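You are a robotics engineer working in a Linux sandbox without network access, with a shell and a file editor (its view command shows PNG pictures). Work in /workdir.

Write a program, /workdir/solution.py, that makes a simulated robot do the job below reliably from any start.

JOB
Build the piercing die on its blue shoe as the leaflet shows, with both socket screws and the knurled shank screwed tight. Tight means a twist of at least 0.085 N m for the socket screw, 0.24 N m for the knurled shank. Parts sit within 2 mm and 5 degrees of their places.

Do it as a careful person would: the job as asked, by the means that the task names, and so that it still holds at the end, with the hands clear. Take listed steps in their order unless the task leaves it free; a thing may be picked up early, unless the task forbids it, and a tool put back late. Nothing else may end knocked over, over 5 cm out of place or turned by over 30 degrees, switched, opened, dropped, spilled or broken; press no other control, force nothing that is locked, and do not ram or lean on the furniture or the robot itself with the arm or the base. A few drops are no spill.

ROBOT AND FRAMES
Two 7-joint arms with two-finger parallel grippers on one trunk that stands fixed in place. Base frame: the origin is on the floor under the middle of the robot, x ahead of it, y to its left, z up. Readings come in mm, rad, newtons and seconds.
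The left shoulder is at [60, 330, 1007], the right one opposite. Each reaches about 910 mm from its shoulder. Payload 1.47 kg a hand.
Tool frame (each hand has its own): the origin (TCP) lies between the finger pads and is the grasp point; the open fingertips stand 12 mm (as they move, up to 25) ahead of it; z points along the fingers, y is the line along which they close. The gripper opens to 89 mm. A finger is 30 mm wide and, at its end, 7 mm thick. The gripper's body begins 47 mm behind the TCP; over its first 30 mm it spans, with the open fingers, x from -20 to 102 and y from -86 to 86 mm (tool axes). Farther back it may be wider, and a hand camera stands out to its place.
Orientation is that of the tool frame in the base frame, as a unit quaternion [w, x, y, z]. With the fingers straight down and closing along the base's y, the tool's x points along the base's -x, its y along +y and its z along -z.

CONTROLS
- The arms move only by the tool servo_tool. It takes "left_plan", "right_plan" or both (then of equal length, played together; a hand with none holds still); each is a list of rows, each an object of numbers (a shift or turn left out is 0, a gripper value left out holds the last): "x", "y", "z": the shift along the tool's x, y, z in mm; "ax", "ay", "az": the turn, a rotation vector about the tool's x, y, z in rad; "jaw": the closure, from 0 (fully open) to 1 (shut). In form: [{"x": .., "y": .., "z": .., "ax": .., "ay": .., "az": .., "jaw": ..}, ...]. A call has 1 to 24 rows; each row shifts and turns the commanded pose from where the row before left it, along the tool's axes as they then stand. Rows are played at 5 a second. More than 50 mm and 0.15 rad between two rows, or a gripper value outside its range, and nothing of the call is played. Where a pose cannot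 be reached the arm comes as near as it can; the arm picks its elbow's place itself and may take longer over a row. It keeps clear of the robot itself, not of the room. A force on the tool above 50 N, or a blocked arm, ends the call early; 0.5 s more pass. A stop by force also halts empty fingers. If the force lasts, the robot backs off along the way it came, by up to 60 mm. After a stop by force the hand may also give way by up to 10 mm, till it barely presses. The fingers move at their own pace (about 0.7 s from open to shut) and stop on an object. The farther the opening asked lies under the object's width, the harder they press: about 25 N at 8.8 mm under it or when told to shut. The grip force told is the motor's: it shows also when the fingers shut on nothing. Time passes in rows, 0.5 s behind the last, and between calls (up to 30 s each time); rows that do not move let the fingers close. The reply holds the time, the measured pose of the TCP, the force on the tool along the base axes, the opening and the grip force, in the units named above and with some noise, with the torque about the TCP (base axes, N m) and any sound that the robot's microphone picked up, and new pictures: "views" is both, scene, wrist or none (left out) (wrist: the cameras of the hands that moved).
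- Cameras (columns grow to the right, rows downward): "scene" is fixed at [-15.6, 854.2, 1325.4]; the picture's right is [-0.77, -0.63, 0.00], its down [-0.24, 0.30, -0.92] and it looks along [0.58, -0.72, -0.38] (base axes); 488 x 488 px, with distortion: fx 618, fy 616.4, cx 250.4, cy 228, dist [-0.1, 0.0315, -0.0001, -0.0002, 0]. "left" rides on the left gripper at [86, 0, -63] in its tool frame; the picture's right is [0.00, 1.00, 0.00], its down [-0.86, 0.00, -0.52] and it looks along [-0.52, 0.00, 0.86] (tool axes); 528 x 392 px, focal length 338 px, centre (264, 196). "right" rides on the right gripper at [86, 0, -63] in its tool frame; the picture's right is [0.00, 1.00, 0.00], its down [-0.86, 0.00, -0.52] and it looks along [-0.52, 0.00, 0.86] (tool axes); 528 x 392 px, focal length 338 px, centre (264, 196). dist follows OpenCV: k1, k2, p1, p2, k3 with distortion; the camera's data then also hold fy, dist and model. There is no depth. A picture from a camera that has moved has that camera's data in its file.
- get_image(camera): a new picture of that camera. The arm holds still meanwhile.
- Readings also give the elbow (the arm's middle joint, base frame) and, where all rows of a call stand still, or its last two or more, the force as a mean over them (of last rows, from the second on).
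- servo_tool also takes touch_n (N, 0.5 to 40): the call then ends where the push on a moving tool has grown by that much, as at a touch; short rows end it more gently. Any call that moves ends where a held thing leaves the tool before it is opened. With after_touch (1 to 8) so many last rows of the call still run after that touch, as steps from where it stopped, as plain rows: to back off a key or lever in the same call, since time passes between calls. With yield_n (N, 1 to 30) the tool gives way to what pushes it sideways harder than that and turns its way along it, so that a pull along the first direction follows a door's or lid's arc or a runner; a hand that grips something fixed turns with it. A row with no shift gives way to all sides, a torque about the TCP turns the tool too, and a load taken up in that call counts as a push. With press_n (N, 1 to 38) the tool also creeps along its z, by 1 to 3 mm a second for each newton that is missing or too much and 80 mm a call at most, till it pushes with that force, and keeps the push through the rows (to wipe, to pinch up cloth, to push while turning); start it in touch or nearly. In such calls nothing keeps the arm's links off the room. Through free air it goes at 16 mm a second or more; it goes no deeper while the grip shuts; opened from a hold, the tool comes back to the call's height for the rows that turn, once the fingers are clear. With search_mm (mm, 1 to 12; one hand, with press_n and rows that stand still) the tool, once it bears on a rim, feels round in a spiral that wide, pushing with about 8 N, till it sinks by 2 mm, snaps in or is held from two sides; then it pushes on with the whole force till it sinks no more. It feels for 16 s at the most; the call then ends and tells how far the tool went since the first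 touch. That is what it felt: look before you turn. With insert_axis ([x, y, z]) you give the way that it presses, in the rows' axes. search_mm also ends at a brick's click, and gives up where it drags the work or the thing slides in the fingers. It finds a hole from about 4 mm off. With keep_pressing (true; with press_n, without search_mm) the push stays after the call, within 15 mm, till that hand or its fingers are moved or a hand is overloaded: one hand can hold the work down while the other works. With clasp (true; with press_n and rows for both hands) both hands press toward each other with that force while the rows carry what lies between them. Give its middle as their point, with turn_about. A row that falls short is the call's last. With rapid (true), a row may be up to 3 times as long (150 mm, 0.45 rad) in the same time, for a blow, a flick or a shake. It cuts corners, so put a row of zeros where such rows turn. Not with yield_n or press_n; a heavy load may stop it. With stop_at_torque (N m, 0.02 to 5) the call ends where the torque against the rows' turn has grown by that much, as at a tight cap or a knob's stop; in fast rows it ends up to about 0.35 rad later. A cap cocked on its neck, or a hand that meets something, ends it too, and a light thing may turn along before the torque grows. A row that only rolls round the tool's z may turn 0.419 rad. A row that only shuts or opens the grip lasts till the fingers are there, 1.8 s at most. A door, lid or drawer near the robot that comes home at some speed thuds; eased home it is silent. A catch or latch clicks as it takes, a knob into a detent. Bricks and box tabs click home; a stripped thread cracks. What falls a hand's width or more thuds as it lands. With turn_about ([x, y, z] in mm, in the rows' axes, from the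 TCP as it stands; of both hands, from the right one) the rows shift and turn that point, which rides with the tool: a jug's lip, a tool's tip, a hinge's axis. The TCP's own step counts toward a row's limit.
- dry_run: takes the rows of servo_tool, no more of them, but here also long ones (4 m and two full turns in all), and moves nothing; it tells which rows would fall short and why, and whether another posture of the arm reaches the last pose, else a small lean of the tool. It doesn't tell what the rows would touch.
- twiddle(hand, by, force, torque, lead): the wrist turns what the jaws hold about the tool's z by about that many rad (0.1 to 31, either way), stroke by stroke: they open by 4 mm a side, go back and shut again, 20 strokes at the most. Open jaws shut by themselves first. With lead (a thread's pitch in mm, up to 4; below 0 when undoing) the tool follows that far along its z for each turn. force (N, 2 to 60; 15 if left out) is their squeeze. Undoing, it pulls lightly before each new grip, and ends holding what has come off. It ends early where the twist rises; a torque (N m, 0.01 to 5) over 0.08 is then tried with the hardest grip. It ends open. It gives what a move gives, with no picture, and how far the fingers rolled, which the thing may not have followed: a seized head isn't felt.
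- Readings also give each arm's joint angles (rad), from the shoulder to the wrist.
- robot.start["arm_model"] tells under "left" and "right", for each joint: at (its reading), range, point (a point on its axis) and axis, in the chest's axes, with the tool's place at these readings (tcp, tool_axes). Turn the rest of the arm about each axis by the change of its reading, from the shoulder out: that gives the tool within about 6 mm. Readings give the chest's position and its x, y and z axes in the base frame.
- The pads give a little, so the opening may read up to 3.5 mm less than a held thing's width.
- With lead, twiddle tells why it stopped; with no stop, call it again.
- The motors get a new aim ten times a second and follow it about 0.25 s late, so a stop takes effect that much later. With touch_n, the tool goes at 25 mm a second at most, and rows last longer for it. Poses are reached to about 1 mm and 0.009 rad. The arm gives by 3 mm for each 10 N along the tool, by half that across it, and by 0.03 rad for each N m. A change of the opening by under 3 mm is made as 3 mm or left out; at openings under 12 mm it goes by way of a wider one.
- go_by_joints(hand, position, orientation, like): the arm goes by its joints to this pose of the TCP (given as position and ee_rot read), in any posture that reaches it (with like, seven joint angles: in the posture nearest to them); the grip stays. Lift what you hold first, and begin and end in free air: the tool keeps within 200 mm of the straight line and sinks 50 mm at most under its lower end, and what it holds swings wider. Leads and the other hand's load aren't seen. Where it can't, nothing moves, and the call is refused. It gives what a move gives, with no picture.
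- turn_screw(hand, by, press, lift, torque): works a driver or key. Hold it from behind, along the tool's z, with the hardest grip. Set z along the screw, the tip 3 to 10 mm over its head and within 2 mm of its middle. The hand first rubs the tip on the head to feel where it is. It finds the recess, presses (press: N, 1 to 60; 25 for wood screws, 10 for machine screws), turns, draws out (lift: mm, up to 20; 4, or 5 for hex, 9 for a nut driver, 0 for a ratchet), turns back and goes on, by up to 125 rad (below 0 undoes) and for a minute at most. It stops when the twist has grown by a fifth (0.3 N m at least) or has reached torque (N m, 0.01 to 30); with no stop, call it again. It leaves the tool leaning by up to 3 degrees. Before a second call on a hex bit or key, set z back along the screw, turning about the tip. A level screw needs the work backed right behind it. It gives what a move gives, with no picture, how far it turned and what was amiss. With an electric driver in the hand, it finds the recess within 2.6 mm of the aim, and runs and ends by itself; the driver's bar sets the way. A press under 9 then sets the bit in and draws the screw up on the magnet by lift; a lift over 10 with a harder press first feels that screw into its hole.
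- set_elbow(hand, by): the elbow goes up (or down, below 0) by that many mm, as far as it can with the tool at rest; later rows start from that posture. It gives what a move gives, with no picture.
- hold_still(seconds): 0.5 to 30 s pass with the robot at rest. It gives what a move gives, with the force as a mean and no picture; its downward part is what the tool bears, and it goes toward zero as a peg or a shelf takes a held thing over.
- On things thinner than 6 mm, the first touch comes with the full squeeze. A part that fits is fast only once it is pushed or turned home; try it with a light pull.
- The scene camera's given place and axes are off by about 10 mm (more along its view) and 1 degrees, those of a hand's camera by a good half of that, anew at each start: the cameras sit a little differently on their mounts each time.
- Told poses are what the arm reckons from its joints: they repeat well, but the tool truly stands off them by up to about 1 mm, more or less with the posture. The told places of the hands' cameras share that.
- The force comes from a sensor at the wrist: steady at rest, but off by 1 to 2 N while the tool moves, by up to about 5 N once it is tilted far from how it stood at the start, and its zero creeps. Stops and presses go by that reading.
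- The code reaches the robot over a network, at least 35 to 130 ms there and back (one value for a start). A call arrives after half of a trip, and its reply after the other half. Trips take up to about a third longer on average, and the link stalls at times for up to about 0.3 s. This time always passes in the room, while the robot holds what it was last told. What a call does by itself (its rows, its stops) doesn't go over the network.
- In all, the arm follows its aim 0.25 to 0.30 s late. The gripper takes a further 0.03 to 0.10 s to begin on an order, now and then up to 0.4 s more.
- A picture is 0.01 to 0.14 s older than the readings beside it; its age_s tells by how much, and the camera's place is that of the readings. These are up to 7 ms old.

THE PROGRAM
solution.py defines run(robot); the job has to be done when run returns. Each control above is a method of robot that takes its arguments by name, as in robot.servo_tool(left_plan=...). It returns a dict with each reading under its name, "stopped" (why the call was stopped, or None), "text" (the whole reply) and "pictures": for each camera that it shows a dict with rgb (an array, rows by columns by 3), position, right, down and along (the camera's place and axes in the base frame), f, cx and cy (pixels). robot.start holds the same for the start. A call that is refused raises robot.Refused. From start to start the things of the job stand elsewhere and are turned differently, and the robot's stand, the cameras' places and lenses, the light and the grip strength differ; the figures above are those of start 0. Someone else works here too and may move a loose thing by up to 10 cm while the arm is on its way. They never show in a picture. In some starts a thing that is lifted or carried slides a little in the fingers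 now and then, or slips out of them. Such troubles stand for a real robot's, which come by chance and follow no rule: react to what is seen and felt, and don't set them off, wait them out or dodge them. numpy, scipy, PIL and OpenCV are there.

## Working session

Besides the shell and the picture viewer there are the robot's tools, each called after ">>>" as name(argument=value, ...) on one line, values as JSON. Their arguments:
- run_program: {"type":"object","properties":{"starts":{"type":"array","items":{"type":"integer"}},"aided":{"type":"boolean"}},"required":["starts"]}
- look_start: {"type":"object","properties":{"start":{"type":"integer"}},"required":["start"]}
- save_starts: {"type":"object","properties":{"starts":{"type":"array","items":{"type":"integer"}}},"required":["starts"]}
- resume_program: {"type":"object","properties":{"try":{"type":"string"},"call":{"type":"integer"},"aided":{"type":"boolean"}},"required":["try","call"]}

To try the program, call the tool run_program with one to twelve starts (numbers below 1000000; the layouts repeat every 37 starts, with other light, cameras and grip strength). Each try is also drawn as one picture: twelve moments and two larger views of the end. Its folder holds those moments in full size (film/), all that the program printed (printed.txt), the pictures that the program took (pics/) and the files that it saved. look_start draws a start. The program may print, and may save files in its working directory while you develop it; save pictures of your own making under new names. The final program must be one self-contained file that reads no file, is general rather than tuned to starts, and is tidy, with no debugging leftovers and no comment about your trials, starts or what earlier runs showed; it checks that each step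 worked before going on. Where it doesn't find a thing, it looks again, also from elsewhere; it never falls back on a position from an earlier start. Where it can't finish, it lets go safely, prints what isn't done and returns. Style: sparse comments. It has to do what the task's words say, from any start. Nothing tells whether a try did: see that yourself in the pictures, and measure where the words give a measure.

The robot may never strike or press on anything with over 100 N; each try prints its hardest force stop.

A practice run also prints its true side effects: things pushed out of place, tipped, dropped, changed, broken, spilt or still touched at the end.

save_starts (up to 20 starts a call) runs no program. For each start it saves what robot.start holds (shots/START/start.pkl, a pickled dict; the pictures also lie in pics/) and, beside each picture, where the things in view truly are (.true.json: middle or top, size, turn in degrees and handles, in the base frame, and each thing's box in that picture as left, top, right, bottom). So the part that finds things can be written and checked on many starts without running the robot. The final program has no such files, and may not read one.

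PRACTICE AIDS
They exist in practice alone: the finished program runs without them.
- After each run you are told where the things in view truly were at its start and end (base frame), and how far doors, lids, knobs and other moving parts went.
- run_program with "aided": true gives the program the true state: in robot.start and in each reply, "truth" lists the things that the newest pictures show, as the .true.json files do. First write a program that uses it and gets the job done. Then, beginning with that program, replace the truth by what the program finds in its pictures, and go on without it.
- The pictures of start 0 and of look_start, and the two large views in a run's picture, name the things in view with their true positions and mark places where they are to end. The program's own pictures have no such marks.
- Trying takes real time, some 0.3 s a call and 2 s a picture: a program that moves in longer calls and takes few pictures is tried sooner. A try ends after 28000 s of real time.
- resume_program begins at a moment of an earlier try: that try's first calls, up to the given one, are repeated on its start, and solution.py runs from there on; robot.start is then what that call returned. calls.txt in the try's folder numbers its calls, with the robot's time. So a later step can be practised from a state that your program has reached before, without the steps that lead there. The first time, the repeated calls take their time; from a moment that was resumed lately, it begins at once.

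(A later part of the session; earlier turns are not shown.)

```bash
cd /workdir; cat dev/src/50_job.py
```

```text
# ---------------------------------------------------------------- taking and putting

class Grip:
    """How a kind of part is held: its width between the fingers; when it stands, how deep they go below its top
    and the tilts to choose from; when it lies, how far from its top they meet it."""

    def __init__(self, width, depth, tilts, lying=None):
        self.width, self.depth, self.tilts, self.lying = width, depth, tilts, lying


GRIPS = {
    "dowel": Grip(8, 21, (25, 32, 40), 6),
    "die block": Grip(48, 12.5, (10, 18, 25, 32)),
    "bush": Grip(16, 8, (8, 14, 20, 28), 2),
    "stripper": Grip(48, 10, (10, 18, 25, 32)),
    "screw": Grip(10, 10, (12, 20, 28, 35), 4),
    "pillar": Grip(18, 40, (25, 32, 40), 42),
    "spring": Grip(26.5, 26, (40, 32, 25), 18),
    "punch plate": Grip(46, 8.7, (26, 32)),
    "punch": Grip(14, 9, (12, 20, 28, 35), 3),
    "backing plate": Grip(46, 6.8, (20, 26, 14)),
    "shank": Grip(25, 26, (25, 32), 12),
    "rest": Grip(12, 7.5, (35, 45, 55, 25)),
}
# Parts held by a small head swivel under a firm push, so they are dabbed in: this far below their entry.
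DAB_DEPTHS = {"screw": 5, "punch": 10}


def grasp_from_top(shape, width, tilt, depth, cross=None):
    """The tool's pose in a part's frame: the axis leaves the fingertips `cross` off their middle,
    and they end `depth` below the top."""
    R, tip = pointing(0, tilt), fingertip(width)
    p = -R @ [-min(9.0, tilt / 2) if cross is None else cross, 0, tip]
    p[2] = shape.height - depth - (R @ [-12.5, 0, tip - 2.5])[2] + 2.5
    return p, R


def grasp_from_side(shape, width, tilt, beyond, below_top):
    """The tool's pose in a part's frame: the fingertips reach `beyond` the axis and meet it `below_top`."""
    R, tip = pointing(0, tilt), fingertip(width)
    p = np.array([beyond - 2.5 - (R @ [12.5, 0, tip - 2.5])[0], 0, 0])
    heights = np.arange(-60, 40, 0.25)
    axis = (heights[:, None] * UP - p) @ R
    p[2] = shape.height - below_top - heights[(abs(axis[:, 0]) < 15) & (axis[:, 2] < tip) & (axis[:, 2] > -15)].mean()
    return p, R


def grasps(part):
    """Yields a cost, the tool's pose in the part's frame, and the part turned in each way that looks the same."""
    grip = GRIPS[part.kind]
    if not part.lying:
        turned = [part.moved(R=part.R @ spin(k)) for k in range(0, 360, 180 if part.shape.slabs else 15)]
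        aside = [0, part.shape.slabs[-1][4] if part.shape.slabs else 0, 0]
        for (k, tilt), (cost, share) in product(enumerate(grip.tilts), ((0, 1), (9, 0.65))):
            p, R = grasp_from_top(part.shape, grip.width, tilt, share * grip.depth)
            yield 0.7 * k + cost, (p + aside, R), turned
        return
    ends = [part, part.flipped()] if part.kind in REVERSIBLE else [part]
    ends = [end.moved(R=aligned(end.axis, -UP)) for end in ends]
    for tilt in (36, 30, 55, 62, 45, 75, 90):
        for cost, beyond, below_top in ((0, 4, grip.lying), (1, -0.9, grip.lying), (9, -0.9, 1.5 * grip.lying + 3)):
            p, R = grasp_from_side(part.shape, grip.width, tilt, min(grip.width / 2 + beyond, 12), below_top)
            for roll in (0, 180):
                yield cost, (p, R @ spin(roll)), ends


def tip_pose(point, R):
    """The pose at which the lower corner of the shut fingertips rests on a point."""
    return point + UP * 2.5 - R @ [-12.5, 0, fingertip(0) - 2.5], R


def spiral(k, heading):
    """The k-th of a series of level shifts that fill a growing disc evenly; the first goes against the heading."""
    return spin(heading + 42.5 + 137.5 * k) @ [0.8 * math.sqrt(k), 0, 0]


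def footholds(part):
    """Yields ways to set the fingertips on top of a part: a cost, the tool's pose and the opening."""
    shape, spots, tilts = part.shape, [(0, part.top)], (8, 18, 28, 38, 50)
    if shape.slabs:
        length, width, _, top, _ = shape.slabs[0]
        spots = [(6 * math.hypot(u, v), part.at(u * length, v * width, top))
                 for u, v in product((0, -0.2, 0.2, -0.4, 0.4), (0, -0.25, 0.25))]
    elif part.lying:
        radius, z0, z1 = shape.body
        spots, crest = [], radius * unit(UP - part.axis[2] * part.axis)
        for u in (0, -0.3, 0.3):
            centre = part.at(0, 0, z0 + (0.5 + u) * (z1 - z0))
            spots.append((6 * abs(u) + 1, centre + crest))
            # Fingers that straddle the part keep it from rolling.
            for aside, tilt, roll in product((0, 180), tilts, (0, -0.2, 0.2, -0.38, 0.38)):
                p, R = tip_pose(0.75 * crest, pointing(bearing(part.axis) + aside, tilt))
                turn = rot(roll * part.axis)
                yield 6 * abs(u) + 4 * abs(roll), (centre + turn @ p, turn @ R), 1.3 * radius
    for (cost, spot), heading, tilt in product(spots, range(-120, 121, 15), tilts):
        askew = abs(wrap(heading - bearing(part.axis), 180)) * part.lying
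        if askew < 55:
            yield cost + askew / 20, tip_pose(spot, pointing(heading, tilt)), 0


class Place:
    """Where a part is to go. It may be turned by any of `turns`, first meets something `entry` above its place,
    and may be let go up to `drop` above it, so that the fingers keep off the surface at height `floor`."""

    def __init__(self, part, turns, floor, entry, drop):
        self.part, self.turns, self.floor, self.entry, self.drop = part, turns, floor, entry, drop


class Hands(Bench):
    def merit(self, arm, p, R, width, points):
        """Rates a pose by its room and its spare reach, also at the height of travel."""
        reach = min(arm.spare_reach(p, R), arm.spare_reach([p[0], p[1], max(p[2] + 30, self.z + 175)], R) + 4)
        wrist = arm.wrist(p, R)[1]
        if (reach < 3 or abs(arm.roll(p, R)) > 150 or p[2] - hand_hang(R, width) < self.z + 0.3
                or min(p[1] * arm.sign, wrist[1] * arm.sign) < -270 or wrist[2] < self.z + 62
                or any(distance(p, q) < 6 and np.linalg.norm(rotvec(R.T @ S)) < 0.09 for q, S in self.vain)):
            return min(reach, 0) - 20
        room = arm.clearance(p, R, width, points)
        if room < 0.8:
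            return max(room, -10) - 3
        return min(reach / 2, room - 0.5, 10) - abs(arm.roll(p, R)) / 120 + 1

    def seat(self, part):
        built = [self.shoe, *self.built]
        floor = float(Relief([other for other in built if other.shape.slabs], self.z).height(part.p))
        entry = float(Relief(built, self.z).height(np.vstack([part.cloud(), part.p])).max() - part.p[2])
        return Place(part, range(0, 360, 180 if part.shape.slabs else 15), floor, entry, max(entry - 5, 1))

    def free_places(self, part):
        """Places on the bare bench at which a part can be taken anew."""
        relief = Relief(self.things(part), self.z)
        points = np.array([[x, y, self.z] for x in range(560, 780, 20) for y in range(-540, 460, 20)], float)
        for arm in self.arms:
            cost = (np.linalg.norm(points - part.p, axis=1) + np.linalg.norm(points - arm.shoulder, axis=1)) / 15
            p = points[np.argmax(np.minimum(relief.room(points), 70 + part.shape.radius) - cost)]
            clouds = {k: Part(part.kind, p, spin(k)).cloud() for k in range(0, 360, 15)}
            turns = [k for k, cloud in clouds.items() if relief.room(cloud).min() > 8 and cloud[:, 0].min() > 500]
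            if turns and (part.kind not in ("screw", "shank") or not part.lying):
                yield Place(Part(part.kind, p), turns, self.z, 0, 12)
            for aside in () if part.shape.slabs else (-35, 0, 35):
                axis = spin(arm.radial(p) + aside) @ [-1, 0, 0]
                lying = Part(part.kind, p - axis * part.shape.height / 2, aligned(axis, -UP))
                yield Place(lying.settled(self.z), (0,), self.z, 0, 10)

    def taking(self, arm, part, grasp, turned, points):
        width = GRIPS[part.kind].width + 6
        ways = [0, 40 * part.axis] if part.lean > 5 and not part.lying else [0]
        return max(((min(self.merit(arm, one.at(*grasp[0]) + way, one.R @ grasp[1], width, points) for way in ways), one)
                    for one in turned), key=lambda option: option[0])

    def ease(self, part, points, arms=None):
        """The merit of the best grasp of a part."""
        return max(self.taking(arm, part, grasp, turned, points)[0] - cost / 3
                   for arm in arms or self.arms for cost, grasp, turned in grasps(part))

    def putting(self, arm, held, place, points):
        """The merit and the tool's pose for putting a held part in its place, and how early it has to be let go."""
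        width, options = GRIPS[held.kind].width + 7, []
        for k in place.turns:
            R = spin(k) @ place.part.R @ held.R.T
            p = place.part.p - R @ held.p
            early = max(0.0, place.floor + 1.1 + hand_hang(R, width - 7) - p[2])
            merit = -30
            if early <= place.drop + 2.5 * bool(arm.held):
                merit = self.merit(arm, p + UP * early, R, width, points)
            if arm.held and np.linalg.norm(rotvec(arm.R.T @ R)) < 0.13:
                merit += 1.5
            options.append((merit - early / 8, p, R, early))
        return max(options, key=lambda option: option[0])

    def plan(self, part, places):
        """The best way to take a part and put it in one of the places: arm, grasp, turned part and place."""
        points = self.cloud(part)
        best = (-np.inf, None)
        for cost, grasp, turned in grasps(part):
            held = Part(part.kind, -grasp[1].T @ grasp[0], grasp[1].T)
            for arm in self.arms if best[0] < 22 - cost else ():
                take, one = self.taking(arm, part, grasp, turned, points)
                for place in places if take > 0 else ():
                    put = self.putting(arm, held, place, points)[0]
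                    merit = min(take, put) + 0.1 * (take + put) - cost + 0.3 * (not arm.parked)
                    merit += 8 * (place.part.lean < 1)
                    if put > -1 and merit > best[0] and arm.natural(one.at(*grasp[0]), one.R @ grasp[1]) is not None:
                        best = (merit, (arm, grasp, one, place), cost, round(take, 1), round(put, 1))
        log("plan", part.kind, *([best[1][0].side, round(math.degrees(math.acos(-best[1][1][1][2, 2]))), round(heading_of(best[1][2].R @ best[1][1][1])), *best[2:]] if best[1] else ["none"]))
        return best[1]

    def take(self, arm, part, grasp, turned, sure=False):
        """Looks at a part from close by and picks it up. Returns whether that worked."""
        grip, points = GRIPS[part.kind], self.cloud(part)
        clear, way_up = (grip.width + 4, UP) if part.lying else (grip.depth, part.axis)
        planned = p, R = turned.at(*grasp[0]), turned.R @ grasp[1]
        above, wide = p + way_up * (clear + (40 if part.shape.slabs else 22)), max(grip.width + 22, 34)
        self.travel(arm, above, R, wide if arm.clearance(above, R, wide, points) > 2 else grip.width + 6, look=True)
        view, seen = arm.view(), turned
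        sigma = FLAT if part.shape.slabs else [0.3, 0.3, 0, 0, 0, 0.01] if part.lying else UPRIGHT
        for reaches in ((9, 6, 4), (3, 2, 1.5, 1.5))[part.lying:]:
            seen = fit(seen, [view], sigma, reaches, self.things(part))
        log("seen", part.kind, seen.p - turned.p, round(wrap(seen.yaw - turned.yaw), 2), "score", round(seen.score, 2), view, seen)
        if seen.score < (0.15 if part.lying else 0.35):
            if not sure:
                return False
            seen = turned
        p, R = seen.at(*grasp[0]), seen.R @ grasp[1]
        slack = 12 if arm.clearance(p, R, grip.width + 12, points) > 3 else 6
        if arm.approach(p + way_up * (clear + 3), R, np.zeros(3), grip.width + slack, tolerance=slack / 8):
            arm.follow(([*(arm.p - way_up * (clear + 3))[:2], p[2]], arm.R), step=8, touch_n=7)
        if arm.p[2] < p[2] + 2:
            arm.go(0, {}, free=False)
            log("shut", arm.width, arm.read("grasp_force"), arm.read("ft_force"), arm.pose()[0] - p)
            if abs(arm.width - grip.width) < 2.5:
                arm.hold(seen)
                arm.held.p[1], arm.held.R = -(grasp[1].T @ grasp[0])[1], grasp[1].T
                self.forget(part)
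                arm.go((arm.p + way_up * 24, arm.R), step=8, settle=0)
                return True
            arm.let_go(max(arm.width + 6, grip.width + slack))
        log("vain", arm.pose()[0] - p)
        self.vain.append(planned)
        return False

    def escapes(self, part):
        """Shifts that take a part past its neighbours to where it is easier to grasp, the best first."""
        relief, points, cloud = Relief(self.things(part), self.z), self.cloud(part), part.cloud()
        options = []
        for turn in range(0, 360, 30):
            shifts = np.arange(0, 170, 10)[:, None] * spin(turn + (bearing(part.axis) if part.lying else part.yaw))[:, 0]
            clouds = cloud + shifts[:, None]
            room = relief.room(clouds)
            bumps = ((relief.height(clouds) > cloud[:, 2] + 3) & (room < -2)).sum(1)
            for n in (2, 4, 6, 9, 12, 16):
                x = clouds[n, :, 0]
                if (bumps[:n + 1].max() > bumps[0] + 2 or x.min() < min(500, cloud[:, 0].min())
                        or x.max() > max(915, cloud[:, 0].max())):
                    break
                there = part.moved(part.p + shifts[n])
                ease = self.ease(there.settled(self.z) if room[n].min() > 0 else there, points)
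                far = min(distance(there.middle[:2], arm.shoulder[:2]) for arm in self.arms)
                cost = max(far - 680, 0) / 2 + n + 12 * (part.lying and turn % 180 > 0)
                options.append((10 * np.clip(ease, 0, 6) + min(room[n].min(), 45) - cost, shifts[n]))
        return [shift for _, shift in sorted(options, key=lambda option: -option[0])]

    def slider(self, part, shifts):
        """The first of the shifts for which a hand has room, with the arm, its first pose and its opening."""
        points, sink = self.cloud(part), UP * (part.middle - part.settled(self.z).middle)
        starts = [(cost, self.merit(arm, *pose, opening, points), arm, pose, opening)
                  for arm in self.arms for cost, pose, opening in footholds(part)]
        starts = [start[2:] for start in sorted(starts, key=lambda start: start[0] - start[1]) if start[1] > 0]
        for shift in shifts:
            rolls = part.lying and abs(unit(shift) @ unit(level(part.axis))) < 0.95
            for arm, (p, R), opening in [start for start in starts if start[-1] or not rolls][:60]:
                if all(self.merit(arm, p + k * shift - sink * (k == 1), R, opening, points) > 0
                       for k in (0.2, 0.4, 0.6, 0.8, 1)):
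                    return shift, arm, p, R, opening
        raise Trouble(f"there is no room to take the {part.kind}")

    def slide(self, part, shifts=None):
        """Drags a part under the fingertips out of a spot where it cannot be grasped. Returns where to look for it."""
        shift, arm, p, R, opening = self.slider(part, shifts or self.escapes(part))
        log("slide", part.kind, arm.side, shift, opening, round(heading_of(R)), round(math.degrees(math.acos(-R[2, 2]))))
        self.travel(arm, p + UP * 25, R, opening)
        zero = arm.read("ft_force")[2]
        if not arm.follow((p - UP * 8, R), step=4, touch_n=4, free=False) and arm.p[2] < p[2] + 8:
            arm.press(10 + zero, {}, {}, (arm.p + shift, arm.R), {}, step=8)
        log("slid", arm.pose()[0] - p, arm.read("ft_force"), zero)
        self.vain.append((p, R))
        arm.rise(30, step=10)
        return part.middle + level(arm.p - p)

    def check_hold(self, arm, view, doubt):
        """Corrects the held part's pose for sliding in the fingers; in doubt, also for a long slide or a swivel."""
        p, R = arm.pose()
        axes = aligned(UP, np.cross(UP, R[:, 1]))
        load, pivot = arm.load(), p + R @ [-5, 0, 17]
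        tips, shown, poses = load.kind != "bush", len(visible_edges(load, view)) + 1, []
        guesses = ([(0, angle) for angle in (-0.12, 0.12, -0.25, 0.25, -0.4, 0.4)] if load.kind in DAB_DEPTHS
                   else [(drop, 0) for drop in np.arange(5, GRIPS[load.kind].depth - 3, 5)])
        for drop, angle in [(0, 0)] + guesses * doubt:
            turn = rot(angle * axes[:, 1])
            seen = load.moved(pivot + turn @ (load.p - pivot) - drop * UP, turn @ load.R)
            for slide, reaches in ((5, (9, 6, 4, 3)), (1, (2, 1.5, 1.5))):
                seen = fit(seen, [view], [0.3 * tips, 0, slide, 0, 0.04 * tips, 0], reaches, axes=axes, pivot=pivot)
            poses.append((seen.score * min(1, len(visible_edges(seen, view)) / shown) - 0.2 * bool(poses), seen))
        seen = max(poses, key=lambda pose: pose[0])[1]
        log("inhand", axes.T @ (seen.p - load.p), np.degrees(rotvec(axes.T @ seen.R @ load.R.T @ axes))[1], round(seen.score, 2), view, seen)
        if seen.score > 0.4:
            arm.hold(seen)

    def check_die(self, arm, view):
        """Moves the die to where this hand's camera sees it. Returns whether it is seen."""
        hidden = self.loose + ([arm.load()] if arm.held else [])
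        for reaches in ((5, 3, 2, 1.5, 1.5), (16, 12, 8, 5, 3, 2, 1.5)):
            shoe = fit(self.shoe, [view], [2, 2, 0.3, 0, 0, 0.01], reaches, hidden, riders=self.built)
            log("die", shoe.p - self.shoe.p, round(shoe.yaw - self.shoe.yaw, 2), "score", round(shoe.score, 2), view, shoe)
            if shoe.score > (0.4 if distance(shoe.p, self.shoe.p) < 1.2 else 0.55):
                self.shift(self.shoe, shoe)
                return True
        return False

    def set_down(self, arm, place):
        """Puts the held part on the bare bench."""
        _, p, R, early = self.putting(arm, arm.held, place, self.cloud())
        self.travel(arm, p + UP * (early + 20), R)
        arm.follow((p + UP * (early or -3), R), step=5, touch_n=5, free=False)
        arm.dropped = arm.load()
        arm.let_go(arm.width + 12)
        arm.rise(40, step=15)

    def unload(self, arm):
        if arm.held:
            points, places = self.cloud(), list(self.free_places(arm.load()))
            if not places:
                raise Trouble(f"there is no room to put the {arm.held.kind} down")
            self.set_down(arm, max(places, key=lambda place: self.putting(arm, arm.held, place, points)[0]))

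    def hover(self, arm, place, doubt):
        """Carries the held part over its seat, and looks at both. Returns whether the die was seen."""
        _, p, R, _ = self.putting(arm, arm.held, place, self.cloud())
        hides_die = arm.held.shape.radius > 90
        aside = -55 * np.sign(R[0, 1]) * level(R[:, 1]) * hides_die
        self.travel(arm, p + aside + UP * (place.entry + 22), R, look=True)
        view = arm.view()
        self.check_hold(arm, view, doubt)
        return self.check_die(arm, view)

    def feel_in(self, arm, p, R):
        """Dabs the held part round the point p till its tip sinks in. Returns whether it did."""
        for k in range(18):
            if k:
                arm.rise(3, ([*(p + spiral(k, heading_of(R)))[:2], arm.p[2] + 3], R), step=3)
            done = arm.follow(([*arm.p[:2], p[2]], arm.R), step=0.8, touch_n=3.5, free=False, settle=0)
            log("dab", k, done, arm.load().p - self.aim.p, arm.read("ft_force"))
            if done:
                return True
        return False

    def insert(self, arm, place, proud):
        """Lowers the held part into its seat, where it may stay `proud`, and lets go.

        Returns how far it was left to drop.
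        """
        seat = place.part
        for search, doubt in ((4, False), (5, True), (7, True)):
            if not self.hover(arm, place, doubt):
                self.track(self.shoe, self.look_round(self.shoe.top))
                self.hover(arm, place, doubt)
            merit, p, R, early = self.putting(arm, arm.held, place, self.cloud())
            if merit < -5:
                raise Trouble(f"the {seat.kind} is held badly")
            if distance(p[:2], arm.p[:2]) > 20:
                arm.go((p + UP * (place.entry + 18), R), step=20)
            if not arm.approach(p + UP * (place.entry + 3), R, arm.held.p):
                # An early touch shows how far the part has slid down in the fingers.
                load = arm.load()
                log("early touch", load.p - seat.p, place.entry)
                arm.hold(load.moved([*load.p[:2], min(load.p[2], seat.p[2] + place.entry)]))
                arm.rise(15, step=10)
                continue
            log("above", arm.load().p - seat.p, "entry", round(place.entry, 1), "early", round(early, 1), "merit", round(merit, 1))
            if seat.kind in DAB_DEPTHS and not self.feel_in(arm, p + UP * (place.entry - DAB_DEPTHS[seat.kind]), R):
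                arm.rise(15, step=10)
                continue
            arm.follow(([*arm.p[:2], p[2] + (early if early > 1 else -3)], arm.R), step=6, touch_n=9, free=False)
            log("down", arm.load().p - seat.p, arm.read("ft_force"))
            allowed = seat.p[2] + min(max(early, proud) + 2.5, place.entry - 1)
            if arm.load().p[2] > allowed:
                arm.press(14, {}, {}, search_mm=search)
                log("search", arm.load().p - seat.p, arm.read("ft_force"))
            left = arm.load().p[2] - seat.p[2]
            if arm.load().p[2] <= allowed and distance(arm.load().p[:2], seat.p[:2]) < 9:
                arm.let_go(arm.width + 7)
                return left
            arm.rise(place.entry + 8 - left, step=10)
        raise Trouble(f"the {seat.kind} does not go in")

    def reach_over(self, part):
        """Brings the shut fingertips of a hand that has room there over a part. Returns that arm."""
        points = self.cloud()
        options = [(arm, *tip_pose(part.top, pointing(heading, tilt)))
                   for arm, tilt, heading in product(self.arms, (12, 22, 32), range(-60, 61, 20))]
        arm, p, R = max(options, key=lambda option: self.merit(*option, 0, points))
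        self.travel(arm, p + UP * 25, R, 0)
        return arm

    def press_home(self, arm, seat, above, wiggle):
        """Pushes a part down with the shut fingertips. Returns how far its top then stands proud."""
        p, R = tip_pose(seat.top, pointing(heading_of(arm.R), max(12.0, math.degrees(math.acos(-arm.R[2, 2])))))
        arm.go((np.array([*arm.p[:2], p[2] + above + 5]), arm.R), 0, (p + UP * (above + 5), R), {}, step=15)
        arm.follow((arm.p - UP * (above + 10), arm.R), step=4, touch_n=7, free=False)
        log("pressed", arm.pose()[0] - p, arm.read("ft_force"))
        if wiggle and arm.pose()[0][2] > p[2] + 1.2:
            arm.press(20, {}, {}, search_mm=wiggle)
            log("wiggled", arm.pose()[0] - p, arm.read("ft_force"))
        return arm.pose()[0][2] - p[2]

    def straighten(self, arm, stuck, proud):
        """Pinches a part that is stuck askew from two sides, each time lifting it a little and letting it drop."""
        width = GRIPS[stuck.kind].width
        grasp = grasp_from_top(stuck.shape, width, 10, min(proud - 1, 6), -7)
        half = min(self.stroke_range(arm, stuck, grasp, self.cloud()), 45)
        arm.rise(12, width + 7, step=15, settle=0)
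        for aside in (half, -half):
            p, R = self.stroke(arm, stuck, grasp, aside, aside)[0]
            self.move(arm, p + UP * 14, R)
            arm.follow((p, R), step=4, touch_n=7)
            arm.go(0, {}, (arm.p + UP * 1.5, arm.R), {}, free=False)
            log("pinched", arm.width, arm.pose()[0] - p, arm.read("ft_force"))
            gone = arm.width < width / 2
            arm.go(width + 7, {}, {}, (arm.p + UP * 10, arm.R), free=False, settle=0)
            if gone:
                return

    def drive_home(self, arm, seat, above):
        for k, wiggle in enumerate((0, 0, 0, 4, 0, 0, 0, 5, 0, 0, 5)):
            proud = self.press_home(arm, seat, above, wiggle or 2 * (seat.kind != "punch"))
            if proud < 1.5:
                return
            if proud > 3:
                self.straighten(arm, seat.moved(seat.p + UP * proud + 0.7 * spiral(k, heading_of(arm.R))), proud)
            above = proud + 2
        arm.dropped = seat.moved(seat.p + UP * proud)
        raise Trouble(f"the {seat.kind} does not go home")

    def check_seated(self, arm, seat):
        """Backs away and looks whether a part stands in its seat."""
        arm.rise(max(seat.top[2] + 18 + hand_hang(arm.R, arm.width) - arm.p[2], 5), step=15, settle=0)
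        arm.go(max(GRIPS[seat.kind].width + 22, 44), look=True)
        view = arm.view()
        seen = fit(seat, [view], [0.5, 0.5, 3, 0, 0, 0], (6, 4, 2.5, 1.5), self.things())
        log("sits", seen.p - seat.p, round(seen.score, 2), truth(seat.kind), view, seen)
        if not is_seated(seen, [view], self.mat):
            arm.dropped = seat.moved()
            raise Trouble(f"the {seat.kind} is not in its seat")

    @staticmethod
    def stroke(arm, part, grasp, first, last, step=7.5, lift=0.0):
        """Poses on an arc round a part, between two angles from the radial (degrees)."""
        angles = arm.radial(part.p) + np.linspace(first, last, int(abs(last - first) / step) + 2)
        return [(part.p + spin(angle) @ grasp[0] + UP * lift, spin(angle) @ grasp[1]) for angle in angles]

    def stroke_range(self, arm, part, grasp, points):
        """How far to either side of the radial a hand can swing round a part, in degrees."""
        half = 0
        while half < 90 and all(arm.spare_reach(p + UP * 40, R) > 3
                                and arm.clearance(p, R, GRIPS[part.kind].width + 7, points) > 1
                                for p, R in self.stroke(arm, part, grasp, -half - 7.5, half + 7.5, 360)):
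            half += 7.5
        return half

    def tighten(self, part, thread):
        """Screws a part down with the fingers until the torque stops two strokes in a row early;
        a last, firm stroke follows."""
        width, points = GRIPS[part.kind].width, self.cloud(part)
        options = [(self.stroke_range(arm, part, grasp, points), arm, grasp) for arm in self.arms for grasp in
                   (grasp_from_top(part.shape, width, tilt, thread.depth, -0.6 * tilt) for tilt in thread.tilts)]
        half, arm, grasp = max(options, key=lambda option: option[0])
        log("strokes", arm.side, half, round(math.degrees(math.acos(-grasp[1][2, 2]))))
        if half < 15:
            raise Trouble(f"there is no room to turn the {part.kind}")

        def arc(*angles, **options):
            return self.stroke(arm, part, grasp, *angles, **options)

        self.travel(arm, *arc(0, 0, lift=thread.depth + 26)[0], width + 24, look=True)
        self.check_die(arm, arm.view())
        arm.go(width + 8, *arc(0, half, lift=thread.depth + 16), settle=0)
        if not arm.follow(arc(half, half)[0], step=8, touch_n=7):
            raise Trouble(f"the fingers met something beside the {part.kind}")
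        stops, slow = 0, part.turns > 0
        for _ in range(int(9 * 180 / half) + 4):
            # Weak fingers slide round a tight head before they reach the full torque.
            torque = thread.torque if part.turns < thread.turns + 1.2 else thread.least
            arm.follow(0, *arc(half, -half, 7.6 if slow else 15)[1:], free=False, settle=0, stop_at_torque=torque,
                       **({} if slow else {"rapid": True}))
            at = wrap(heading_of(arm.R) - arm.radial(part.p))
            log("stroke", arm.width, arm.read("ft_force"), round(half - at), round(part.turns, 1), torque, arm.stopped_by("torque grew"), truth(part.kind))
            if not arm.stopped_by("left the tool") and abs(arm.width - width) > 2.5:
                arm.let_go(width + 8)
                raise Trouble(f"the {part.kind} is not between the fingers")
            stopped = arm.stopped_by("torque grew")
            # The fingers may slide over a flat of the head before they catch on a corner.
            stops = stops + 1 if stopped and slow and half - at < 62 else 0
            slow = slow or stopped
            part.turns += (half - at) / 360 * (not stops)
            if stops == 2:
                arm.follow(*arc(at, max(at - 65, -half), 5)[1:], free=False, settle=0, stop_at_torque=thread.most)
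                log("firm", arm.stopped_by("torque grew"), round(at - wrap(heading_of(arm.R) - arm.radial(part.p))), truth(part.kind))
                arm.let_go(width + 7)
                arm.rise(thread.depth + 15, step=15, settle=0)
                return
            arm.go(width + 7, {}, *arc(at, half, 20)[1:], rapid=True)
        raise Trouble(f"the {part.kind} does not get tight")
```

```bash
cd /workdir; cat dev/src/70_job.py; cat dev/src/40_bench.py
```

```text
# ---------------------------------------------------------------- the job

# The leaflet's steps: kind, and each seat as a place on the shoe and a height over its underside.
STEPS = [
    ("dowel", [(-46, -12, 6), (46, 12, 6)]),
    ("die block", [(0, 0, 22)]),
    ("bush", [(-19, 0, 22), (19, 0, 22)]),
    ("stripper", [(0, 0, 37)]),
    ("screw", [(-46, 12, 17), (46, -12, 17)]),
    ("pillar", [(-85, 0, 6), (85, 0, 6)]),
    ("spring", [(-85, 0, 22), (85, 0, 22)]),
    ("punch plate", [(0, 0, 72)]),
    ("punch", [(-19, 0, 44), (19, 0, 44)]),
    ("backing plate", [(0, 0, 82)]),
    ("shank", [(0, 0, 75)]),
]
# How proud a threaded part stands at first and how many turns it takes; the fingers' depth and tilts;
# the torque to aim for, the least that will do and the most to apply, in N m.
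Thread = namedtuple("Thread", "proud turns depth tilts torque least most")
THREADS = {"screw": Thread(4.5, 4.1, 4.9, (10, 14), 0.125, 0.095, 0.19),
           "shank": Thread(7.5, 4.1, 22, (3, 7, 12), 0.32, 0.26, 0.37)}


class Job(Towing):
    def fetch(self, place):
        """Gets a part for the place into a hand; one that lies awkwardly is first moved elsewhere.

        Returns that arm, or None if the part has fallen into its place.
        """
        kind, misses = place.part.kind, 0
        for _ in range(10):
            part = self.locate(kind)
            if distance(part.p, place.part.p) < 3 and part.lean < 3:
                self.forget(part)
                return None
            if kind in LONG_PLATES:
                part = self.bring_within_reach(kind)
            plan = misses < 3 and (self.plan(part, [place]) or self.plan(part, list(self.free_places(part))))
            if not plan:
                self.find_anew(part, self.slide(part))
                misses = 0
                continue
            arm, grasp, turned, goal = plan
            if not self.take(arm, part, grasp, turned, sure=misses > 0):
                misses = misses + 1 if distance(self.find_anew(part).middle, part.middle) < 4 else 0
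            elif goal is place:
                return arm
            else:
                self.set_down(arm, goal)
        raise Trouble(f"the {kind} could not be taken")

    def install(self, seat):
        self.aim = seat
        proud = THREADS[seat.kind].proud if seat.kind in THREADS else 0.0
        place = self.seat(seat)
        for arm in self.arms:
            self.unload(arm)
        arm = self.fetch(place)
        may_stick = not proud and seat.kind != "spring"
        if arm:
            left = self.insert(arm, place, proud)
            if left > 2.5 and may_stick:
                self.drive_home(arm, seat, left)
            self.check_seated(arm, seat.moved(seat.p + UP * proud))
        elif may_stick:
            self.drive_home(self.reach_over(seat), seat, 10)
        self.built.append(seat)
        self.vain = []

    def persist(self, action, *arguments, attempts=5):
        for left in reversed(range(attempts)):
            try:
                return action(*arguments)
            except Trouble as trouble:
                log("TROUBLE", trouble)
                if not left:
                    raise
                print(f"Trying again: {trouble}.")

    def build(self):
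        if not dev_load(self):
            self.persist(self.survey, attempts=2)
            if dev(self): return
            # The backing plate's way out is barred once the die stands tall.
            self.persist(self.bring_within_reach, "backing plate", attempts=2)
            self.tidy_rests()
        for kind, seats in STEPS:
            if sum(p.kind == kind for p in self.built) == len(seats): continue
            for local in seats[sum(p.kind == kind for p in self.built):]:
                dev_save(self)
                self.persist(self.install, Part(kind, self.shoe.at(*local), self.shoe.R))
            # Drawing one screw down eases the other, so each is gone over again.
            for part in self.built[-len(seats):] * len(seats) if kind in THREADS else ():
                self.persist(self.tighten, part, THREADS[kind], attempts=3)
            if kind in LONG_PLATES:
                self.tidy_rests()
            self.steps_done += 1

    def draw_back(self, arm):
        self.move(arm, [450, 190 * arm.sign, 1000], pointing(-25 * arm.sign, 35))

    def withdraw(self):
        for action, arm in product((self.unload, self.park, self.draw_back), self.arms):
            try:
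                action(arm)
            except (Trouble, self.robot.Refused) as trouble:
                print(f"The {arm.side} hand is not clear: {trouble}.")


def run(robot):
    job = Job(robot)
    try:
        job.build()
    except (Trouble, robot.Refused) as trouble:
        print(f"Stopped: {trouble}. Not done:", ", ".join(kind for kind, _ in STEPS[job.steps_done:]) + ".")
    job.withdraw()
    if job.astray:
        print("Not done: a plate's rest may be out of its place.")


# ---------------------------------------------------------------- the bench

# What stands in the two racks: kind, place on the rack, height of the underside over the bench.
RACKS = {
    "left": [("pillar", -40, 30, 6), ("pillar", 40, 30, 6), ("dowel", -45, -30, 6), ("dowel", 0, -30, 6),
             ("shank", 45, -30, 7.5)],
    "right": [("punch", -45, -30, 6), ("punch", 0, -30, 6), ("screw", 45, -30, 6), ("screw", 45, 30, 6),
              ("tube", -30, 30, 22), ("key", -30, 30, 6)],
}
REST_HEIGHT = 13.0
ON_BENCH = [("die block", 0, 1), ("stripper", 0, 1), ("punch plate", REST_HEIGHT, 1),
            ("backing plate", REST_HEIGHT, 1), ("spring", 0, 2), ("bush", 0, 2)]
REVERSIBLE = ("dowel", "pillar", "spring", "bush")
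FLAT = [3, 3, 0, 0, 0, 0.05]
UPRIGHT = [3, 3, 0, 0, 0, 0]
NEUTRAL = [0.0, 0.3, 0.0, 1.9, 0.0, 0.8, 0.0]


class Bench:
    """Knows where things are, and moves the arms among them."""

    def __init__(self, robot):
        self.robot = robot
        self.left, self.right = self.arms = Arm(robot, "left"), Arm(robot, "right")
        self.z = 740.0
        self.shoe = None
        self.racks = {}
        self.homes, self.astray = [], []
        self.loose, self.built = [], []
        self.aim = None
        self.vain = []
        self.mat = None
        self.headroom = 12.0
        self.steps_done = 0

    def things(self, *except_for):
        everything = [self.shoe, *self.built, *self.racks.values(), *self.loose]
        return [part for part in everything if part and not any(part is e for e in except_for)]

    def cloud(self, *except_for):
        return np.vstack([part.cloud() for part in self.things(*except_for)])

    def nearer_arm(self, p):
        return min(self.arms, key=lambda arm: (bool(arm.held), distance(p, arm.shoulder)))

    def way(self, arm, p, R, width=None):
        """Poses that lead up, across and down to the goal, just high enough to clear everything."""
        relief = Relief(self.things(), self.z + (52 if self.racks else 120), 19)
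        poses, needs = arm.sweep(np.array(p, float), R), []
        for pose in poses:
            hull = np.vstack([arm.hull(*pose, opening) for opening in {arm.width, width or arm.width}])
            needs.append(pose[0][2] + (relief.height(hull) - hull[:, 2]).max() + self.headroom)
        needs = maximum_filter1d(needs, 3)
        heights = np.minimum(np.maximum.accumulate(needs), np.maximum.accumulate(needs[::-1])[::-1])
        across = [(arm.within_reach([q[0], q[1], max(q[2], height)], turn, 2), turn)
                  for (q, turn), height in zip(poses, heights)]
        top = across[-1][0] - p
        down = [(p + unit(top) * left, R) for left in (72, 48, 24, 0) if left < np.linalg.norm(top) - 0.01]
        return ([across[0], {}] * bool(arm.p[2] < heights[0] - 1) + [width] * (width is not None) + across[1:]
                + [{}] * bool(down) + down)

    def aloft(self, arm, p, R, spare):
        """A point near p from which the arm can swing freely."""
        tallest = max([part.cloud()[:, 2].max() for part in self.things()] + [self.z + 120])
        hang = p[2] - arm.hull(p, R, arm.width)[:, 2].min()
        return arm.within_reach([p[0], p[1], max(p[2], tallest + 60 + hang)], R, spare)

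    def untwist(self, arm, p, R):
        """Swings the arm, high over the bench, to a posture from which it gets to the pose at ease."""
        ways = [self.way(arm, self.aloft(arm, arm.p, arm.R, spare), arm.R) for spare in (20, 70, 120, 170)]
        arm.follow(*next((way for way in ways if arm.can_follow(way)), ways[-1]), step=33)
        via, posture = self.aloft(arm, p, R, 20), arm.natural(p, R)
        if posture is not None:
            posture = arm.chain.track(posture, [(p, R), (via, R)])
        log("untwist", arm.side, arm.read("joint angles"), "->", posture)
        if not arm.swing(via, R, NEUTRAL if posture is None else posture):
            arm.swing([520, 300 * arm.sign, 1020], pointing(0, 20), NEUTRAL)

    def move(self, arm, p, R, width=None, look=False):
        """Takes the hand to a pose over whatever is in between."""
        p = np.array(p, float)
        for attempt in range(3):
            way = self.way(arm, p, R, width)
            if attempt or not arm.can_follow(way, arm.natural(p, R)):
                self.untwist(arm, p, R)
                way = self.way(arm, p, R, width)
            if arm.follow(*way, step=33 if arm.held else 46, look=look):
                return
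            if arm.reply["stopped"]:
                self.headroom = min(self.headroom + 15, 42)
        raise Trouble(f"the {arm.side} arm cannot get there")

    def travel(self, arm, p, R, width=None, look=False):
        self.park(self.right if arm is self.left else self.left)
        self.move(arm, p, R, width, look)

    def park(self, arm):
        if not arm.parked:
            self.move(arm, [540, 410 * arm.sign, 980], pointing(0, 15))
            arm.parked = True

    def glance(self, arm, x, y, height=280, heading=0, tilt=28):
        R = pointing(heading, tilt)
        self.travel(arm, arm.within_reach([x, y, self.z + height], R, 6), R, None if arm.held else OPEN, look=True)
        return arm.view()

    def overview(self, wide=False):
        """Pictures of the whole working area from both hands."""
        places = [(600, 250, 280, 28), (760, 180, 230, 36), (590, 50, 260, 28)]
        if wide:
            places = [(580, 400, 240, 28), (740, 400, 220, 36), (760, 200, 210, 36), (730, 30, 210, 36),
                      (560, 40, 220, 25), (560, 220, 220, 25)]
        return [self.glance(arm, x, y * arm.sign - 45, height, 0, tilt)
                for arm in self.arms for x, y, height, tilt in places]

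    def look_round(self, point):
        """Three pictures of a place from different sides."""
        arm = self.nearer_arm(point)
        heading, views = arm.radial(point), []
        least = np.clip((distance(point[:2], arm.shoulder[:2]) - 400) / 8, 12, 33)
        for aside, tilt in ((70, least), (0, least + 12), (-70, least)):
            spot = point + spin(heading) @ [15 - 2.7 * tilt + 15 * bool(aside), aside, 0]
            views.append(self.glance(arm, *spot[:2], 160, heading, tilt))
        return views

    def find(self, kind, views, z, count=1, known=()):
        """Up to `count` upright parts of that kind, other than the known ones."""
        found = []
        for guess in scan(kind, views, z, 3 * count + 6):
            if guess.score < 0.25 or any(k.contains(guess.middle, 2) or k.contains(guess.top, 2) for k in known):
                continue
            part = fit(guess, views, FLAT if guess.shape.slabs else UPRIGHT, others=known)
            if part.score > 0.45 and tint_suits(part, views, self.mat):
                found.append((guess.score + part.score, part))
        chosen = []
        for _, part in sorted(found, key=lambda pair: -pair[0]):
            if len(chosen) < count and not any(c.contains(part.middle, 5) for c in chosen):
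                chosen.append(part)
        return chosen

    def calibrate(self, arm, guess):
        views = []
        x, y = guess.p[:2]
        for dx, dy, height, heading, tilt in ((-30, 30, 175, -25, 30), (-30, 40, 165, -65, 30),
                                              (-50, 10, 160, 10, 18), (-25, 15, 165, -10, 40)):
            views.append(self.glance(arm, x + dx, y + dy * arm.sign, height, heading * arm.sign, tilt))
        start = max((scan("shoe", views[:1], self.z + dz, 1)[0] for dz in (-12, 0, 12)),
                    key=lambda part: part.score - (np.linalg.norm(part.p[:2] - guess.p[:2]) > 30))
        shoe = calibrate(start, views, arm.mount)
        log("calibrate", arm.side, shoe.p, round(shoe.score, 2), arm.mount)
        if shoe.score < 0.6:
            raise Trouble(f"the {arm.side} camera could not be calibrated on the shoe")
        return shoe

    def take_stock(self, views):
        """Adds what the views show and is not yet known. Returns whether everything is known."""
        for rack in self.find("rack", views, self.z, 2 - len(self.racks), self.things()):
            side = "left" if rack.p[1] > self.shoe.p[1] else "right"
            self.racks[side] = rack
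            self.loose += [Part(kind, rack.at(u, v, z), rack.R) for kind, u, v, z in RACKS[side]]
        complete = len(self.racks) == 2
        for kind, z, count in ON_BENCH:
            count -= sum(part.kind == kind for part in self.loose)
            found = self.find(kind, views, self.z + z, count, self.things()) if count else []
            self.loose += found
            complete &= len(found) == count
            if z and found:
                self.homes.append(Part("rest", found[0].p - UP * z, found[0].R @ spin(90)))
                self.loose.append(self.homes[-1].moved())
        return complete

    def survey(self):
        for arm in self.arms:
            arm.parked = arm.swing([540, 330 * arm.sign, 1020], pointing(0, 20), NEUTRAL)
        views = self.overview()
        self.mat = bench_colour(views)
        guesses = [part for view in (views[2], views[5]) for dz in (-15, 0, 15)
                   for part in scan("shoe", [view], self.z + dz, 2) if tint_suits(part, [view], self.mat)]
        if not guesses:
            raise Trouble("the shoe was not found")
        guess = max(guesses, key=lambda part: part.score)
        a, b = self.calibrate(self.right, guess), self.calibrate(self.left, guess)
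        self.shoe = Part("shoe", (a.p + b.p) / 2, spin(a.yaw + wrap(b.yaw - a.yaw, 180) / 2))
        self.z = self.shoe.p[2]
        if not self.take_stock(views):
            self.take_stock(self.overview(wide=True))

    def riders(self, base):
        """What moves with the shoe or a rack."""
        if base is self.shoe:
            return list({*self.built, self.aim} - {None})
        return [part for part in self.loose if part.lean < 10 and base.contains(part.p, 2)]

    def shift(self, base, seen):
        origin, turn = base.p, spin(wrap(seen.yaw - base.yaw, 180))
        for part in [*self.riders(base), base]:
            part.p, part.R = origin + level(seen.p - origin) + turn @ (part.p - origin), turn @ part.R

    def track(self, base, views):
        """Follows the shoe or a rack to where the views show it, if it has been moved."""
        others = self.things(base, *self.riders(base))
        stayed = fit(base, views, FLAT, others=others)
        found = [fit(guess, views, FLAT, others=others) for guess in scan(base.kind, views, self.z, 3)
                 if guess.score > 0.2 and distance(guess.p, base.p) < 130 and abs(wrap(guess.yaw - base.yaw, 180)) < 50]
        seen = max([stayed, *found], key=lambda part: part.score + 0.08 * (part is stayed))
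        log("track", base.kind, seen.p - base.p, round(wrap(seen.yaw - base.yaw, 180), 1), round(seen.score, 2), round(stayed.score, 2))
        if seen.score > 0.45 and tint_suits(seen, views, self.mat):
            self.shift(base, seen)

    def sockets(self, kind):
        """The empty holes into which a part of that kind can drop."""
        places = [Part(kind, rack.at(u, v, z), rack.R) for side, rack in self.racks.items()
                  for other, u, v, z in RACKS[side] if other == kind]
        places += [self.aim] if self.aim and self.aim.kind == kind else []
        return [place for place in places if all(distance(place.p, part.p) > 5 for part in self.loose)]

    def spot(self, kind, views, near, reach):
        """The part of that kind, in any pose, that best suits the views within reach of a point."""
        known, flat = self.things(), bool(SHAPES[kind].slabs)
        for proud, socket in product((0, 4.5, 7.5), self.sockets(kind)):
            guess = socket.moved(socket.p + UP * proud)
            part = fit(guess, views, [1, 1, 1, 0, 0, 0], (3, 2, 1.5), known)
            log("  socket", part.p - socket.p, round(part.score, 2))
            if part.score > 0.55 and is_seated(part, views, self.mat) and distance(part.p, guess.p) < 3:
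                return part.moved([*part.p[:2], socket.p[2]])
        if flat:
            heights = [0] if kind == "rest" else [0, 9, 22, 37] + [52, 72, 104] * (distance(near, self.shoe.p) < 220)
            guesses = [guess for z in heights for guess in scan(kind, views, self.z + z, 3 if z else 5)]
        else:
            low, high = np.maximum(near[:2] - reach, [470, -660]), np.minimum(near[:2] + reach, [915, 600])
            guesses = hunt(kind, views, known, Relief(known, self.z), low, high)
            for guess in guesses[:4] * (kind not in REVERSIBLE):
                guesses.append(guess.moved(guess.at(0, 0, sum(guess.shape.body[1:])), guess.R * [1, -1, -1]))
                guesses[-1].score = guess.score
        found = [pair for guess in guesses if distance(guess.middle[:2], near[:2]) <= 1.5 * reach
                 for pair in self.refine(guess, views)]
        if found and max(part.score for _, part in found) < (0.62 if flat else 0.5):
            # It may lean on something.
            turns = [(0.35, 0, 0), (0.65, 0, 0), (0, 0.25, 0)] if flat else [(0, 0.25, 0), (0, 0.5, 0)]
            for (rank, part), turn, sign in product(sorted(found, key=lambda pair: -pair[0])[:4], turns, (-1, 1)):
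                R = part.settled(self.z).R @ rot(np.multiply(sign, turn))
                guess = part.moved(part.middle - R[:, 2] * part.shape.height / 2, R)
                guess.p[2] += max(0, self.z - guess.cloud()[:, 2].min())
                guess.score = rank - part.score
                found += self.refine(guess, views)
        found = [(rank, part) for rank, part in found if part.score > 0.37 and tint_suits(part, views, self.mat)]
        for rank, part in sorted(found, key=lambda pair: -pair[0])[:4]: log("  guess", kind, part.middle, part.axis, round(rank, 2), round(part.score, 2))
        for view in views: log("spot", kind, view, *[part for _, part in sorted(found, key=lambda pair: -pair[0])[:1]], *known)
        return max(found, key=lambda pair: pair[0], default=(0, None))[1]

    def refine(self, guess, views):
        """Poses near a guess, each with its rank: how well it suits the views, and whether a part can rest so."""
        known, flat, part = self.things(), bool(guess.shape.slabs), guess
        for reaches in ((6, 4, 3), (2.5, 1.5, 1.5))[part.shape.radius < 15:]:
            part = fit(part, views, [3, 3, 3, 0.1, 0.1, 0.1 * flat], reaches, known, part.R)
        cloud = part.cloud()
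        if any(other.contains(part.middle, -2) or other.contains(cloud, -1.5).mean() > 0.15
               or distance(other.middle, part.middle) < 4 for other in known):
            return []
        if part.kind in REVERSIBLE and part.axis[2] < 0:
            part.p, part.R = part.top, part.R * [1, -1, -1]
        settled = part.settled(self.z)
        borne = cloud[:, 2].min() > self.z - 4 and any(other.contains(cloud, 5).any() for other in known)
        poses = [(guess.score + part.score - (0.06 if borne else 0.14), part)]
        if distance(settled.middle, part.middle) < 15:
            settled = fit(settled, views, FLAT if flat or part.lying else UPRIGHT, others=known)
            poses.append((guess.score + settled.score, settled))
        return poses

    def search(self, kind, near):
        """Finds a part that is not where it was: first near that place, then all over the bench."""
        views = self.look_round(near)
        for base in (self.shoe, *self.racks.values()):
            if distance(base.p[:2], near[:2]) < 130:
                self.track(base, views)
        part = self.spot(kind, views, near, 130)
        if part is None:
            part = self.spot(kind, self.overview(wide=True), self.shoe.p, 700)
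        if part and distance(part.middle[:2], near[:2]) > 60:
            part = self.spot(kind, self.look_round(part.middle), part.middle, 50)
        if part is None:
            raise Trouble(f"the {kind} was not found")
        log("found", kind, part.middle, part.axis, round(part.yaw, 1), truth(kind))
        self.loose.insert(0, part)
        return part

    def forget(self, part):
        self.loose = [other for other in self.loose if other is not part]

    def find_anew(self, part, near=None):
        self.forget(part)
        return self.search(part.kind, part.middle if near is None else near)

    def locate(self, kind):
        """A loose part of that kind."""
        for arm in self.arms:
            if arm.dropped:
                part, arm.dropped = arm.dropped, None
                self.search(part.kind, part.middle)
        return next((part for part in self.loose if part.kind == kind), None) or self.search(kind, self.shoe.top)
```

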